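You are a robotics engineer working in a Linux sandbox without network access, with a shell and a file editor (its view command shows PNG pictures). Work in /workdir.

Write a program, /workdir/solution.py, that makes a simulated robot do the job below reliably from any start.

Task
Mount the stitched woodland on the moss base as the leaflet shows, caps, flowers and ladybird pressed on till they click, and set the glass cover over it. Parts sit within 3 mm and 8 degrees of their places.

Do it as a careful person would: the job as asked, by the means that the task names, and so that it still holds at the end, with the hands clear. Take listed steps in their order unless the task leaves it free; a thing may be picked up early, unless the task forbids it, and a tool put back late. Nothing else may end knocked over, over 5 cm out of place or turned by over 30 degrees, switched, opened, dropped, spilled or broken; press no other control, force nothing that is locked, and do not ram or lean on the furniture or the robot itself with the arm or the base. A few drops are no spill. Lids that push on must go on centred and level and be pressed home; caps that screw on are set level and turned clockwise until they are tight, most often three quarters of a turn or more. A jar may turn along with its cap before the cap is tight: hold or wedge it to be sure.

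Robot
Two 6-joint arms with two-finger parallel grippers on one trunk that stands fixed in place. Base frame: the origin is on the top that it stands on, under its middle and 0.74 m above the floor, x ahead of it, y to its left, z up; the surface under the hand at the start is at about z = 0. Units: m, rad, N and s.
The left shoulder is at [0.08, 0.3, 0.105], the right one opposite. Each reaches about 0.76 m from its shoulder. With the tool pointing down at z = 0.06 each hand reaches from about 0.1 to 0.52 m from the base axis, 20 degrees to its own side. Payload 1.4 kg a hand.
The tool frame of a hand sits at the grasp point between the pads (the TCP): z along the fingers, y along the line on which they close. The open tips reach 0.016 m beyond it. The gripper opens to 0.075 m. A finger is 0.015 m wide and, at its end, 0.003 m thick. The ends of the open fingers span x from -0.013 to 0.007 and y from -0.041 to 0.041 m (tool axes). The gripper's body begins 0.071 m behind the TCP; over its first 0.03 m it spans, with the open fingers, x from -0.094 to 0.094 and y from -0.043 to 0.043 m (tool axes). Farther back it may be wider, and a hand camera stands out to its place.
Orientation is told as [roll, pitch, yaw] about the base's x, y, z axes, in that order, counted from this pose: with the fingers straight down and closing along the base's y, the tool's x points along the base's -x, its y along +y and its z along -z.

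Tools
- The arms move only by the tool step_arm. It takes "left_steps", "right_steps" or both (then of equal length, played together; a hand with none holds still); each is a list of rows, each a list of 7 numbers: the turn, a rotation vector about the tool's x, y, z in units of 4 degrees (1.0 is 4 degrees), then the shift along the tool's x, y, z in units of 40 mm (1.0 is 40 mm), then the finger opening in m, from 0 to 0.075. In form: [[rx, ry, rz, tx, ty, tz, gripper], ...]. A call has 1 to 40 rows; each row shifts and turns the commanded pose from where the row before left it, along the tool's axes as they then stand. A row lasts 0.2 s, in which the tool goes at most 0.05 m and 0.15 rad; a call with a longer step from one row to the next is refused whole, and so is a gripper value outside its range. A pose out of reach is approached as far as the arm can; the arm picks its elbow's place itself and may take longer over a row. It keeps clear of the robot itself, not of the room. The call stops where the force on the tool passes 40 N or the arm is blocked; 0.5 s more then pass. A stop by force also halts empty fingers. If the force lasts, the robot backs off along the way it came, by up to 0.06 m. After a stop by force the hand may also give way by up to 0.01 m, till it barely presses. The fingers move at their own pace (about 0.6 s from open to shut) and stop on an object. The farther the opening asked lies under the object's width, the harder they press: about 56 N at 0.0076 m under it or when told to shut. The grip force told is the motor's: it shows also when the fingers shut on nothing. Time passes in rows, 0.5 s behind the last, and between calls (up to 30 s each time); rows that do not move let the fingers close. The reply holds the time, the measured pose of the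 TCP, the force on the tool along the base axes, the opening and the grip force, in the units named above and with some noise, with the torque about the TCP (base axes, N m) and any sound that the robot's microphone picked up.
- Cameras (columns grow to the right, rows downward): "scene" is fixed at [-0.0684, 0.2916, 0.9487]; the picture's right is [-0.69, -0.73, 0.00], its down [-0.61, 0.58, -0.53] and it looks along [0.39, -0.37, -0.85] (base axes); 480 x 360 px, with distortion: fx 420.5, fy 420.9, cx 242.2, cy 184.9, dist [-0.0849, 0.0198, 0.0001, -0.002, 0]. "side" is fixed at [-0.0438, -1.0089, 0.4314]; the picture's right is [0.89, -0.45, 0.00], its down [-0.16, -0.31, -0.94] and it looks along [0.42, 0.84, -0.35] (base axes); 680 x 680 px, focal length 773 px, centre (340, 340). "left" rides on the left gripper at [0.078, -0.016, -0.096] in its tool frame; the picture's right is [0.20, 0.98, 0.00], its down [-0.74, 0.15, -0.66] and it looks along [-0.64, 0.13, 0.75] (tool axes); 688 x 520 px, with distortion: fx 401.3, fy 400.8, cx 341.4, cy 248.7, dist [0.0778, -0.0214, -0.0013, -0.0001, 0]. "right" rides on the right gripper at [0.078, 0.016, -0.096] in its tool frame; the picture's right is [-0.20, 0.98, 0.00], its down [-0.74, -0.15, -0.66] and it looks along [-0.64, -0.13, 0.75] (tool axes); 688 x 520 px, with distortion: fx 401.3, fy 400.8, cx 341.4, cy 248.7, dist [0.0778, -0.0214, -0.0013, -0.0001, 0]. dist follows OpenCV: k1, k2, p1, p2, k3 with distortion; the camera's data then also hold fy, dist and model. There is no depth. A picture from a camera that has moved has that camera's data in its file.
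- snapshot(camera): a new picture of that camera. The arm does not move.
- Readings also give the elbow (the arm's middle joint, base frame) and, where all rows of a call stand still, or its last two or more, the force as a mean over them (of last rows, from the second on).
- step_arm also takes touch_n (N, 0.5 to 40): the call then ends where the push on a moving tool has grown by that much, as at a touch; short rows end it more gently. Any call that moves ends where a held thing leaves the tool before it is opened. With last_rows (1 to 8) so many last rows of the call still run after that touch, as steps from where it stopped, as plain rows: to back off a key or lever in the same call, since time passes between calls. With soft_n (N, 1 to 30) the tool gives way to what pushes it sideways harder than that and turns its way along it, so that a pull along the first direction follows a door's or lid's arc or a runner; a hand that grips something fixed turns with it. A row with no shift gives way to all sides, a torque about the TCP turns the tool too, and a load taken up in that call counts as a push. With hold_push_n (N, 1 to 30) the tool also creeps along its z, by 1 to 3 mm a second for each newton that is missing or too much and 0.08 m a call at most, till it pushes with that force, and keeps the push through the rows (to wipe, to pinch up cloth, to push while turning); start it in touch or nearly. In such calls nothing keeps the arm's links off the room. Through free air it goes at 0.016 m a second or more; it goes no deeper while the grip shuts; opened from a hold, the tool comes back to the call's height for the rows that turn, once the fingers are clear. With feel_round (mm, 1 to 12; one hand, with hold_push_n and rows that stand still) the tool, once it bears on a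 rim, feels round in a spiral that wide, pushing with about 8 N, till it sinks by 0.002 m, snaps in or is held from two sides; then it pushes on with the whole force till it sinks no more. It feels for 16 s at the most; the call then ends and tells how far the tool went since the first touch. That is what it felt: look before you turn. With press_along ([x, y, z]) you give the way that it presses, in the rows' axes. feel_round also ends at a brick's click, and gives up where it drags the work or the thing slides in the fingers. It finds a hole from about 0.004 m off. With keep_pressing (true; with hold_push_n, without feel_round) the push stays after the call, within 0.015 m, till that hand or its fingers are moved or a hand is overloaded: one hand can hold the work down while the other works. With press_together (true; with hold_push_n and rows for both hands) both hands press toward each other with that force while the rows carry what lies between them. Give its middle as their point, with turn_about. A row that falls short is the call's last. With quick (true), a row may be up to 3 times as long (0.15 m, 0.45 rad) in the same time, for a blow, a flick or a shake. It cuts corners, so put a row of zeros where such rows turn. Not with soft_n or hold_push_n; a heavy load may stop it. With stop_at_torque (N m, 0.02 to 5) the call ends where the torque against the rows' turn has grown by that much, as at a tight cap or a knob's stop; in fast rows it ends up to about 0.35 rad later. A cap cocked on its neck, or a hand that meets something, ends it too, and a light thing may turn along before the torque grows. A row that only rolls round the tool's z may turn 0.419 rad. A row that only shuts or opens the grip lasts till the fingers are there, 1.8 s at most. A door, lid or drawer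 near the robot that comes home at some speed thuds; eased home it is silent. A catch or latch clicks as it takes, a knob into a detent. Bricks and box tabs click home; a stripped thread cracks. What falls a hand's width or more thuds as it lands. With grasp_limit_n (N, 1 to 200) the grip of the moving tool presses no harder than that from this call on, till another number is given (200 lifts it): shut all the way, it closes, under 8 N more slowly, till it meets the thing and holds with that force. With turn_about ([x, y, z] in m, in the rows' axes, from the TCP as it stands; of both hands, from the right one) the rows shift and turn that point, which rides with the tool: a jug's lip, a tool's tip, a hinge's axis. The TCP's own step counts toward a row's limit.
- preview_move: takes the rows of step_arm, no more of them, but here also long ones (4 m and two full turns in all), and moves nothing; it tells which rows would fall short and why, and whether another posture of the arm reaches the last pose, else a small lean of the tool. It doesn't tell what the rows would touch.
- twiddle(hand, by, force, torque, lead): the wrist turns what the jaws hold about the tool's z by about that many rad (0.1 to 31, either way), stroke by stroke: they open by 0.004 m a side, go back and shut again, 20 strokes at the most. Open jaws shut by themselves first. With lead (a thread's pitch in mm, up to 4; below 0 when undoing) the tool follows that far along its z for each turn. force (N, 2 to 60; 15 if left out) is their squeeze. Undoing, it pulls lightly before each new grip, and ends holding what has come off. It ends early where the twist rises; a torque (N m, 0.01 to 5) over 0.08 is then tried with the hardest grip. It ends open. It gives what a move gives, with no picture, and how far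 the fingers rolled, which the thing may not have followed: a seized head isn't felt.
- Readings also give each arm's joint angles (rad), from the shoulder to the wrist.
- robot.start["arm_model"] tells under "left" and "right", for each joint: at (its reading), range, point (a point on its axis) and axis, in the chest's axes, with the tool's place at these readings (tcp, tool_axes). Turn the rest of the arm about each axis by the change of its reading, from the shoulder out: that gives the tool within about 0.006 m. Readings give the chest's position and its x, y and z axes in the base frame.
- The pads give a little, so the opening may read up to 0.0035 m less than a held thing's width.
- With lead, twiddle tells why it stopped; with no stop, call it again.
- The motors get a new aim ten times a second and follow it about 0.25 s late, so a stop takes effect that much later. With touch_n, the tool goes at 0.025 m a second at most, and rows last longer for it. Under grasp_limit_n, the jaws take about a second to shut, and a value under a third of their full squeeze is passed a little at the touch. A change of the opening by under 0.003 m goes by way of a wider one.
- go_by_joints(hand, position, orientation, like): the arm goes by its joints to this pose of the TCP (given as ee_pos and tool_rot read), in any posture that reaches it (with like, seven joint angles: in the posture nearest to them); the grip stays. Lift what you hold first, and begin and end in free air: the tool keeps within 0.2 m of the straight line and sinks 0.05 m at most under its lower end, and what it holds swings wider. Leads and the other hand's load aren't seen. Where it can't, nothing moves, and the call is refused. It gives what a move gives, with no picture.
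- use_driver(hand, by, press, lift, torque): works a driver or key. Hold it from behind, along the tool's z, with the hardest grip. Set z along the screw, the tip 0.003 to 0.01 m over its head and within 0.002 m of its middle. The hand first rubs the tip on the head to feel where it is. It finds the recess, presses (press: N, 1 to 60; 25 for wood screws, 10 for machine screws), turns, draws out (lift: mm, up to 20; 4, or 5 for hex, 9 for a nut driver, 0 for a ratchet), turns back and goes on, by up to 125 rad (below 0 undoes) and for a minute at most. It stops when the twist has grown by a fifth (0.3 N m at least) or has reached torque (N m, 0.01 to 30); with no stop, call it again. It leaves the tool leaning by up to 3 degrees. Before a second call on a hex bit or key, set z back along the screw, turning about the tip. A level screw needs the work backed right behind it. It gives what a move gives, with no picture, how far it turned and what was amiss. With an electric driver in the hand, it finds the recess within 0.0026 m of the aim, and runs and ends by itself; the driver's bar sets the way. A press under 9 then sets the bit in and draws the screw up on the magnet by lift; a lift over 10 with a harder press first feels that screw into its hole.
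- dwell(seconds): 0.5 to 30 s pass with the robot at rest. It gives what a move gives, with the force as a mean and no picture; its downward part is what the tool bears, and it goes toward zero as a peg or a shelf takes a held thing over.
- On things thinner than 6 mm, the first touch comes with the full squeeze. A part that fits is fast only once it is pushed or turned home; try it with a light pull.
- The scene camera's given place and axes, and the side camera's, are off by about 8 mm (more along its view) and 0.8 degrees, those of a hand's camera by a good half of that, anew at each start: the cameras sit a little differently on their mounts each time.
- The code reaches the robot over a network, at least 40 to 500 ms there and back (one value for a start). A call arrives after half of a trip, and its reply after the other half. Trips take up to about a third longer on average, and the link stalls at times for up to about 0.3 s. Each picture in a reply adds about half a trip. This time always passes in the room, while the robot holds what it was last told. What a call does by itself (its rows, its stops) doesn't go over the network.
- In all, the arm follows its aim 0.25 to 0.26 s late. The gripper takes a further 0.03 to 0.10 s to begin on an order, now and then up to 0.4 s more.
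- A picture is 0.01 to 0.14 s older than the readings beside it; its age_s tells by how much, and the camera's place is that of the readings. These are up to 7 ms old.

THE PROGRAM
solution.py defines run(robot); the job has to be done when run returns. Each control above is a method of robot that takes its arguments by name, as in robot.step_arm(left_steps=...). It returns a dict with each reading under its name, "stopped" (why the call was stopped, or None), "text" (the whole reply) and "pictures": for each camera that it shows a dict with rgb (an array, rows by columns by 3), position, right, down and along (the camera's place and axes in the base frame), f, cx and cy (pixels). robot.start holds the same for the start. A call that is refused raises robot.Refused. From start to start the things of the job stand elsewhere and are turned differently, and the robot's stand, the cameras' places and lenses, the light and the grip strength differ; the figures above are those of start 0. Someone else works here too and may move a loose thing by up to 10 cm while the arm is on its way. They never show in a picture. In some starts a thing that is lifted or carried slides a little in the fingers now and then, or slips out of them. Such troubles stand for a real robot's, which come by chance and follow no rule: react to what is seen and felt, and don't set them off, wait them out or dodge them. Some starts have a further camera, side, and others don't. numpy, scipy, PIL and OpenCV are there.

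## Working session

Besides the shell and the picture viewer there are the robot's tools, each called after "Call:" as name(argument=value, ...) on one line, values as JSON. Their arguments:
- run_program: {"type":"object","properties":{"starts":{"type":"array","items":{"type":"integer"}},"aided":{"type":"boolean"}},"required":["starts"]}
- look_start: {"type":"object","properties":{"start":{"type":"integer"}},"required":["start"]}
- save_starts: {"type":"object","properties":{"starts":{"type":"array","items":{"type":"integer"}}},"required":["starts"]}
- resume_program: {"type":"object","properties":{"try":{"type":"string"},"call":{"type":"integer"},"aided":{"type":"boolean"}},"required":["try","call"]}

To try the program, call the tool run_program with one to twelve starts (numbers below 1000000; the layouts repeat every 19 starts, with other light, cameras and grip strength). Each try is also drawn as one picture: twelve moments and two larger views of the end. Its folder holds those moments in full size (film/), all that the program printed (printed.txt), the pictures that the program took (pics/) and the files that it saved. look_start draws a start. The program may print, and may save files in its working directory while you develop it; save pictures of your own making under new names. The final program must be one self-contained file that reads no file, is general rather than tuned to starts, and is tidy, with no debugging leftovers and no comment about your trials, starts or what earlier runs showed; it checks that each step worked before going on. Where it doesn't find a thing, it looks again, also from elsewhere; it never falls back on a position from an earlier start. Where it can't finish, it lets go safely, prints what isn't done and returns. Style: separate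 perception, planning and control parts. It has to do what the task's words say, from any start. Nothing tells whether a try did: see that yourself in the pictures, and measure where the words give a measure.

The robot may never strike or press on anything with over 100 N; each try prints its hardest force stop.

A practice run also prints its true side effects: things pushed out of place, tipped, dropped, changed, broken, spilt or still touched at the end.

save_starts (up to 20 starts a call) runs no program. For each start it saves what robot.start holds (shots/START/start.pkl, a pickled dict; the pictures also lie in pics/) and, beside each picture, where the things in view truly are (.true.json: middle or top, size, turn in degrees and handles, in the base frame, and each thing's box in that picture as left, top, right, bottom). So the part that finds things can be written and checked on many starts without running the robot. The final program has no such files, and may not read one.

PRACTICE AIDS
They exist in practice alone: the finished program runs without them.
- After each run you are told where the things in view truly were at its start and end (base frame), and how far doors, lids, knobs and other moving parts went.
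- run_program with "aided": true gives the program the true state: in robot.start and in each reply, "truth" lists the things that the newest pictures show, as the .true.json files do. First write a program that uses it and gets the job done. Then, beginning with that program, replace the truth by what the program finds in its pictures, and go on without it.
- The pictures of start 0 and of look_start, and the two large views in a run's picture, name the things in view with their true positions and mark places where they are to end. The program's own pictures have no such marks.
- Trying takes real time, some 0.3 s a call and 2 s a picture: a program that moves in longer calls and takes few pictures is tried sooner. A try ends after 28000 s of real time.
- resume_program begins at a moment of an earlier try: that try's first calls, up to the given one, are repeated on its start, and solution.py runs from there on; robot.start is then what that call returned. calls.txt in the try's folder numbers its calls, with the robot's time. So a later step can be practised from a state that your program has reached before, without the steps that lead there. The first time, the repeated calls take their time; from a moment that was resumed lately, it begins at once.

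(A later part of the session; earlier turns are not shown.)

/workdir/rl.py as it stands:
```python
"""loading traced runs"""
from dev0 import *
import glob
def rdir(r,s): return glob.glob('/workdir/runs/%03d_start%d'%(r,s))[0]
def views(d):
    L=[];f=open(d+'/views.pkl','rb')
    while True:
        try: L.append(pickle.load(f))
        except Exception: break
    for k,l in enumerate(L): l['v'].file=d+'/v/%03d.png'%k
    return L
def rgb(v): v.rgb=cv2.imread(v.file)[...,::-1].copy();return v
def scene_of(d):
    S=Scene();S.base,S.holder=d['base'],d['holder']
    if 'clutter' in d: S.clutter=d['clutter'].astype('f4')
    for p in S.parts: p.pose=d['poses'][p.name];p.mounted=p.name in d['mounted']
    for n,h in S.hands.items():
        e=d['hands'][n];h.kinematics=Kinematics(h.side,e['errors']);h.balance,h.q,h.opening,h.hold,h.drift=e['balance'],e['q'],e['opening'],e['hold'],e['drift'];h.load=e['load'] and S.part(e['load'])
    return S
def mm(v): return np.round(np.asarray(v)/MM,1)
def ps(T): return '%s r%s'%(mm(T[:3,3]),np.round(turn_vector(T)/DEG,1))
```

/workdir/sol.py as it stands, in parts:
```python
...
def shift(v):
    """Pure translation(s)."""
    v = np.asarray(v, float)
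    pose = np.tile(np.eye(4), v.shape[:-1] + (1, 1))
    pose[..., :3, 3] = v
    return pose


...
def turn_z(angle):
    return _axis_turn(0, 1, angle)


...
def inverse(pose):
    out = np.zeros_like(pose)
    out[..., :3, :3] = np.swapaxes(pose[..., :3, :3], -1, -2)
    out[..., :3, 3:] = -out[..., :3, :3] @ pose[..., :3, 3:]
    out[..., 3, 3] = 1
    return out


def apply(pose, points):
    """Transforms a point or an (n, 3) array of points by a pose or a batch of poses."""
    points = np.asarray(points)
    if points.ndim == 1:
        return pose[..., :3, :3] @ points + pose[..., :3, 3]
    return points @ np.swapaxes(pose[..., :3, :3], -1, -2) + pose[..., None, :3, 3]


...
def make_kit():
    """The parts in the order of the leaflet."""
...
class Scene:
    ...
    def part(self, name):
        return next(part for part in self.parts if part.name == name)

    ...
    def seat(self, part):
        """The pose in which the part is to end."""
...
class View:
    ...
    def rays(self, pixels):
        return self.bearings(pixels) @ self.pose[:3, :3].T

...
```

View /workdir/v/b.png

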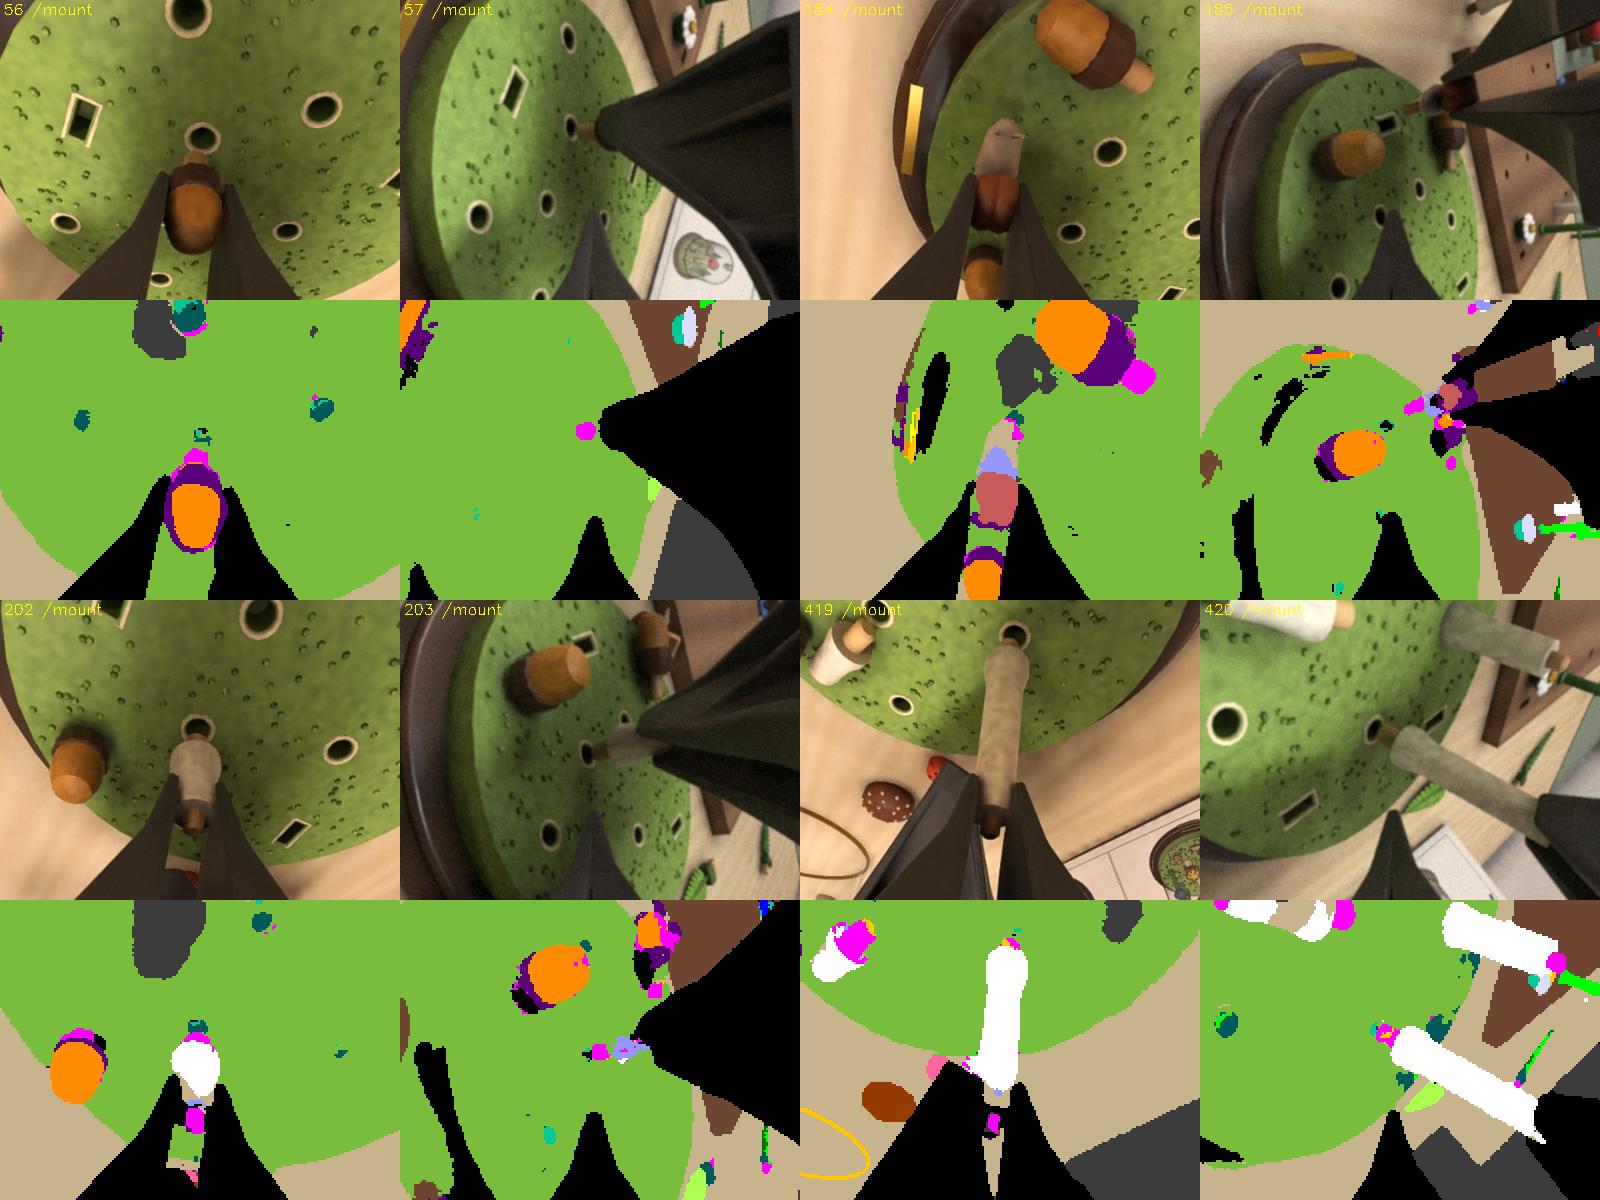

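View /workdir/v/a.png

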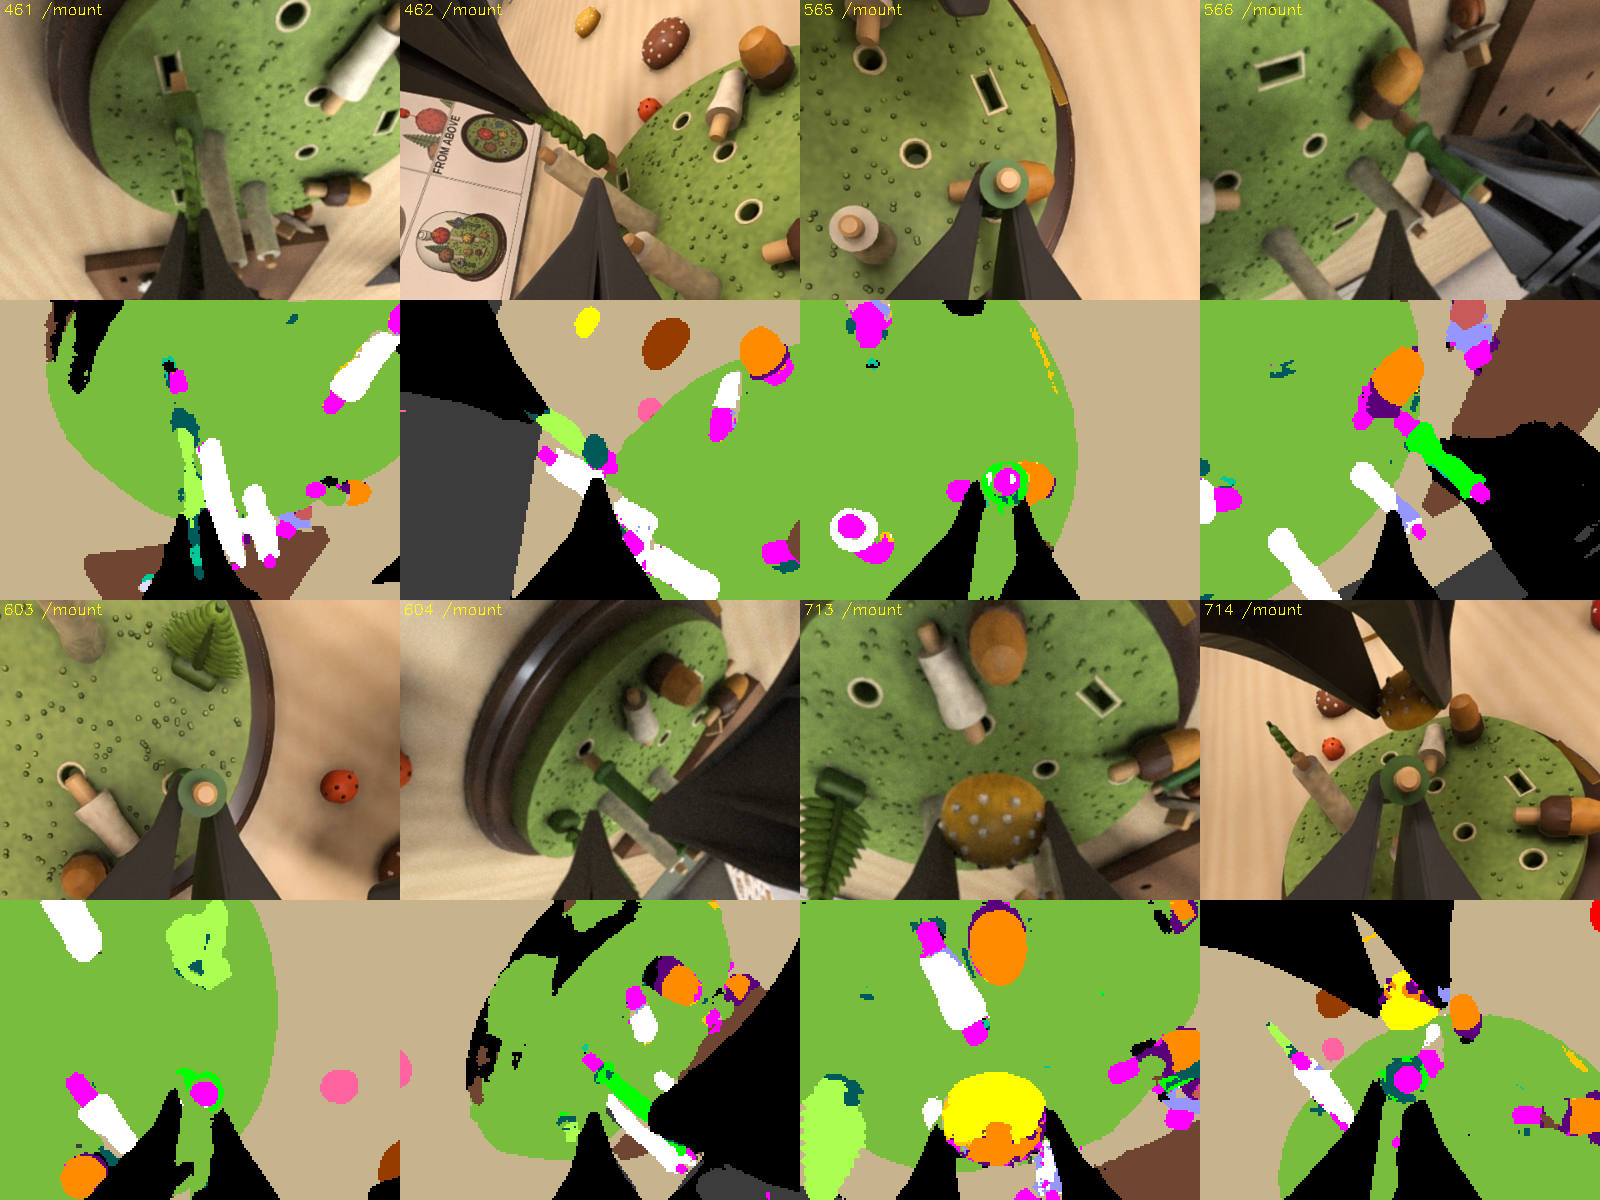

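```bash
cd /workdir && cat > tt.py <<'E'
"""trace lines between two views, with the truth of the load relative to its seat"""
from rl import *
def true_of(T,part,near):
    c=[t for t in T or [] if abs(t['size'][2]-part.shape.height)<.0009 and norm(np.array(t['centre'])-near)<.05]
    return min(c,key=lambda t:norm(np.array(t['centre'])-near)) if c else None
def true_base(T):
    for b in T or []:
        if b['name']=='moss base': return shift([*b['centre'][:2],.034])@turn_z((b['yaw']-.4)*DEG)
if __name__=='__main__':
  r,s,a,b=map(int,sys.argv[1:5]);d=rdir(r,s);L=views(d);on=False;K={p.name:p for p in make_kit()};t=None
  for line in open(d+'/trace.txt'):
    m=re.search(r'look \w+ #(\d+)',line)
    if m:
        k=int(m.group(1));on=a<=k<b;l=L[k];st=l['state'];ld=st['hands'][l['v'].hand]['load']
        if on and ld:
            p=K[ld];t=true_of(l['truth'],p,l['v'].eye+.14*l['v'].rays([[340,150]])[0]);B=true_base(l['truth'])
        continue
    if on and 'anchored' not in line and 'travel' not in line:
        x=''
        if 'measure offset' in line and t and B is not None:
            S=scene_of(st);x=' TRUE mid %s tilt %d'%(mm(apply(inverse(S.seat(S.part(p.name)))@S.base@inverse(B),np.array(t['centre']))-p.shape.middle).round(),t['tilt'])
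        print(line[:5]+line[18:150].strip()+x)
E
python3 tt.py 13 3 198 226; python3 tt.py 13 3 709 722
```

```text
 608 > close_on ('left', 'short stalk', '13/31/-10')
 609 glide left miss [1.8 2.5 0.7] F[ 0.3 -0.8  2.7] w25.9
 610 settle left miss [0.3 1.  0.5]
 611 = F[ 0.6 -0.2  5.2] w11.5
 612 glide left miss [0.8 1.4 1.8] F[-0.9 -1.1 -3.1] w11.5
 613 measure_load left 0.37 hold-grip [-0.6  0.6  1.7] r[ 1.8 -2.1 -0.2]
 613 plan short stalk cost 0.5 left 13/33/-8
 613 > mount ('left', 'short stalk')
 613 > carry_over left
 615 > post_observer
 619 measure_load left 0.38 hold-grip [ 1.5  0.7 -1.9] r[ 1.8 -3.1 -0.3]
 619 measure offset [ 1.9 -4.9 29.2] tilt 1.2 TRUE mid [ 4. -6. 28.] tilt 2
 620 glide left miss [ 0.  -0.1  2.6] F[ 0.1 -0.7  2.3] w11.5
 622 measure_load left 0.48 hold-grip [ 2.7  0.9 -2.2] r[ 4.2 -5.9 -0.3]
 622 measure offset [ 1.6 -1.2 18.3] tilt 3.8 TRUE mid [ 4. -2. 18.] tilt 2
 628 settle left miss [-0.3  0.4 -1. ]
 629 glide left miss [0.4 2.1 7.5] F[-2.2  5.2  0.8] w11.5
 631 measure_load left 0.36 hold-grip [0.2 0.9 0.9] r[ 2.9 -2.9 -0.2]
 631 measure offset [-0.4  2.3  9.7] tilt 2.9 TRUE mid [ 2.  0. 12.] tilt 5
 632 glide left miss [-0.7  0.2 -0.3] F[ 2.1 -4.4  1.4] w11.5
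 634 measure_load left 0.39 hold-grip [-0.2  0.3  1.1] r[ 0.7 -1.5  0.1]
 634 measure offset [ 0.3 -0.9 14.3] tilt 2.7 TRUE mid [ 2. -2. 16.] tilt 2
 638 settle left miss [-0.3 -0.3  0.1]
 639 glide left miss [-2.4  0.6  5. ] F[ 2.4 -5.4  4.1] w11.5
 641 measure_load left 0.37 hold-grip [-0.5  0.3  1.5] r[ 0.7 -1.2  0.1]
 641 measure offset [ 0.  -2.7  9.4] tilt 0.7 TRUE mid [ 1. -4. 12.] tilt 1
 642 glide left miss [-0.3  0.5 -0.6] F[-0.8  0.  -3. ] w11.5
 644 measure_load left 0.32 hold-grip [ 2.2  1.1 -2. ] r[ 3.1 -5.  -0.1]
 644 measure offset [-0.1 -1.5 17.9] tilt 4.5 TRUE mid [ 2. -2. 18.] tilt 1
 649 settle left miss [-0.1 -0.1 -0.9]
 650 glide left miss [0.9 1.6 6.9] F[-3.7  5.5  0.7] w11.5
 652 measure_load left 0.24 hold-grip [ 2.3  1.5 -1.1] r[ 2.5 -5.8 -0.1]
 652 measure offset [-0.8  2.4 11.5] tilt 1.4 TRUE mid [ 2.  0. 12.] tilt 4
 653 glide left miss [0.5 1.4 1.1] F[-3.7  4.9 -1.5] w11.5
 655 measure_load left 0.36 hold-grip [ 1.1  0.6 -0.7] r[ 2.5 -2.2 -0.3]
 655 measure offset [-1.2  0.1 16.3] tilt 3.3 TRUE mid [ 2. -0. 16.] tilt 4
 662 settle left miss [ 0.1 -1.5  2.1]
 663 glide left miss [-1.2  0.5  3.7] F[ 2.2 -3.3  2.1] w11.5
 664 glide left miss [-2.2  0.4 -2.1] F[ 0.7 -0.8 17.2] w11.5 [ -0.  -0. -15.]
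 666 measure_load left 0.23 hold-grip [ 0.9  1.2 -0.2] r[ 3.8 -5.8 -0.4]
 666 measure offset [ 2.  -0.2 -0.8] tilt 3.7 TRUE mid [ 2. -2.  0.] tilt 3
 667 glide left miss [0.4 1.8 0.6] F[-3.6  5.5 -2.3] w11.5
 667 X mount Trouble the short stalk did not go home
 667 > recover the short stalk did not go home
 667 plan short stalk cost 0.6 left 13/31/-4
 667 > mount ('left', 'short stalk')
 667 > carry_over left
 669 > post_observer
 672 measure_load left 0.35 hold-grip [ 3.9  0.7 -2.4] r[  1.9 -12.4  -0. ]
 672 measure offset [ 5.8 -2.8 30.2] tilt 7.1 TRUE mid [ 7. -4. 30.] tilt 5
 673 glide left miss [0.4 2.2 0.7] F[-2.3  5.9 -2.4] w11.5
 675 measure_load left 0.37 hold-grip [ 1.1 -0.  -1.1] r[ 0.1 -2.8  0.2]
 675 measure offset [-2.9  1.5 15.4] tilt 9.7 TRUE mid [ 2. -2. 16.] tilt 10
 682 settle left miss [-0.5  1.6 -0.8]
 683 glide left miss [-0.3  0.1 -0.1] F[ 3.4 -5.4  0.9] w11.5
 684 glide left miss [-1.2  0.2 -1.3] F[ 1.1 -2.7 14.7] w11.5 [ -0.  -0. -15.]
 686 measure_load left 0.22 hold-grip [ 2.2  0.3 -0.7] r[ -0.2 -13.7   0.2]
 686 measure offset [ 4.2 -2.5 -0.3] tilt 10.6 TRUE mid [ 2. -2.  0.] tilt 0
 687 glide left miss [0.4 2.1 0.7] F[-2.6  5.4 -2.4] w11.5
 689 measure_load left 0.44 hold-grip [0.5 0.7 2.4] r[ 2.2 -5.2 -0.5]
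 689 measure offset [-3.   0.4 12.4] tilt 8.5 TRUE mid [ 2. -0. 16.] tilt 11
 690 settle left miss [0.2 0.6 0.5]
 691 glide left miss [-2.4  1.5  3.7] F[ 2.  -5.1  3.2] w11.5
 692 glide left miss [-4.3  1.6  5.7] F[-0.9 -1.4 21.5] w11.5 [ -0.  -0. -15.]
2136 > close_on ('right', 'yellow cap', '34/7/-20')
2137 glide right miss [-2.1 -0.4  3.4] F[0.2 0.7 1.3] w46.2
2144 settle right miss [-1.7 -0.8  3.2]
2145 = F[-0.1 -0.6  3. ] w32.9
2146 glide right miss [-3.5 -0.3 -1.8] F[-0.9 -0.2 -2.7] w32.9
2147 measure_load right 0.37 hold-grip [1.3 0.  4. ] r[0.1 6.8 0.1]
2147 plan yellow cap cost 0.5 right 34/11/-27
2147 > mount ('right', 'yellow cap')
2147 > carry_over right
2150 > post_observer
2154 measure_load right 0.39 hold-grip [-0.1 -0.8  4.4] r[-0.  -1.8 -0.1]
2154 measure offset [ 5.4  1.2 17. ] tilt 4.8 TRUE mid [-109.    1.   54.] tilt 49
2155 glide right miss [-2.4 -0.9  0.4] F[-2.4 -3.6 -2.8] w32.5
2157 measure_load right 0.44 hold-grip [-0.4 -1.1  4.7] r[-1.5 -3.4  0.2]
2157 measure offset [ 0.9 -2.4 11.5] tilt 3.4 TRUE mid [-109.    1.   54.] tilt 49
2162 settle right miss [ 0.2 -0.5  0.1]
2163 glide right miss [-1.7 -1.5  1.1] F[-1.6 -2.7 -0.8] w32.5
2164 glide right miss [ -6.5  -7.1 -23.9] F[-0.5  0.1  2.4] w32.5 [ -0.  -0. -15.]
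2166 measure_load right 0.34 hold-grip [-1.6 -0.9  7.8] r[-2.6  3.3  1.2]
2166 measure offset [  6.5  -5.1 -26.6] tilt 14.7 TRUE mid [-108.    1.   54.] tilt 49
2167 glide right miss [-2.1 -1.3  1.4] F[3.  2.7 1.6] w32.5
2169 measure_load right 0.35 hold-grip [-2.9 -1.3  9.6] r[-3.6 -0.7  1.5]
2169 measure offset [-1.4  0.3 10.8] tilt 2.4 TRUE mid [-108.   -0.   54.] tilt 49
2176 settle right miss [-0.7 -0.   1.1]
2177 glide right miss [-2.3 -0.6  0.4] F[-2.6 -4.2 -2. ] w32.9
2178 glide right miss [ -8.7  -6.3 -19.8] F[1.1 0.9 3.4] w32.9 [ -0.  -0. -15.]
2180 measure_load right 0.37 hold-grip [-3.6 -1.5 11.5] r[-4.1  0.9  1.5]
2180 measure offset [  7.  -7. -22.] tilt 9.5 TRUE mid [-108.   -0.   54.] tilt 49
2181 glide right miss [-3.4 -1.   0.8] F[-0.2 -0.1 -1.7] w32.5
```

```bash
cd /workdir && ls && wc -l src/*.py && ps aux | grep python | head
```

```text
CC.pkl
FREE.pkl
PP.pkl
S.npy
__pycache__
build.py
cache
cal1.pkl
cal1.py
cal2.py
cal3.py
cal4.py
cal5.py
cal6.py
calm.py
close.py
dev0.py
devrun.py
fake.py
kin.py
lib0.py
mont.py
nn
ov.py
pics
plot.py
rl.py
runs
shots
sol.py
solution.py
src
start0
sub.py
surv.py
t1.py
t10.py
t11.py
t12.py
t13.py
t2.py
t3.py
t4.py
t5.py
t6.py
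t7.py
t8.py
t9.py
t_aim.py
t_aim2.py
t_aim3.py
t_aim4.py
t_aim5.py
t_b.py
t_cal.py
t_find.py
t_free.py
t_g.py
t_g2.py
t_h.py
t_q.py
t_route.py
t_seg.py
t_terms.py
t_tip.py
tmp
topmap.py
traces.py
truth.py
tt.py
v
vis0.py
    21 src/00_head.py
   121 src/10_geometry.py
   165 src/20_arm_model.py
   202 src/30_kit.py
   129 src/35_scene.py
    78 src/38_segmenter.py
   118 src/40_views.py
   213 src/45_calibration.py
   232 src/50_parts.py
   145 src/52_surroundings.py
   175 src/60_paths.py
   292 src/62_grips.py
   204 src/70_arm.py
   149 src/75_watching.py
   137 src/80_skills.py
    78 src/90_job.py
  1451 src/99_weights.py
  3910 total
agent     4996  0.0  0.0   4320  2672 ?        S    07:28   0:00 grep python
```

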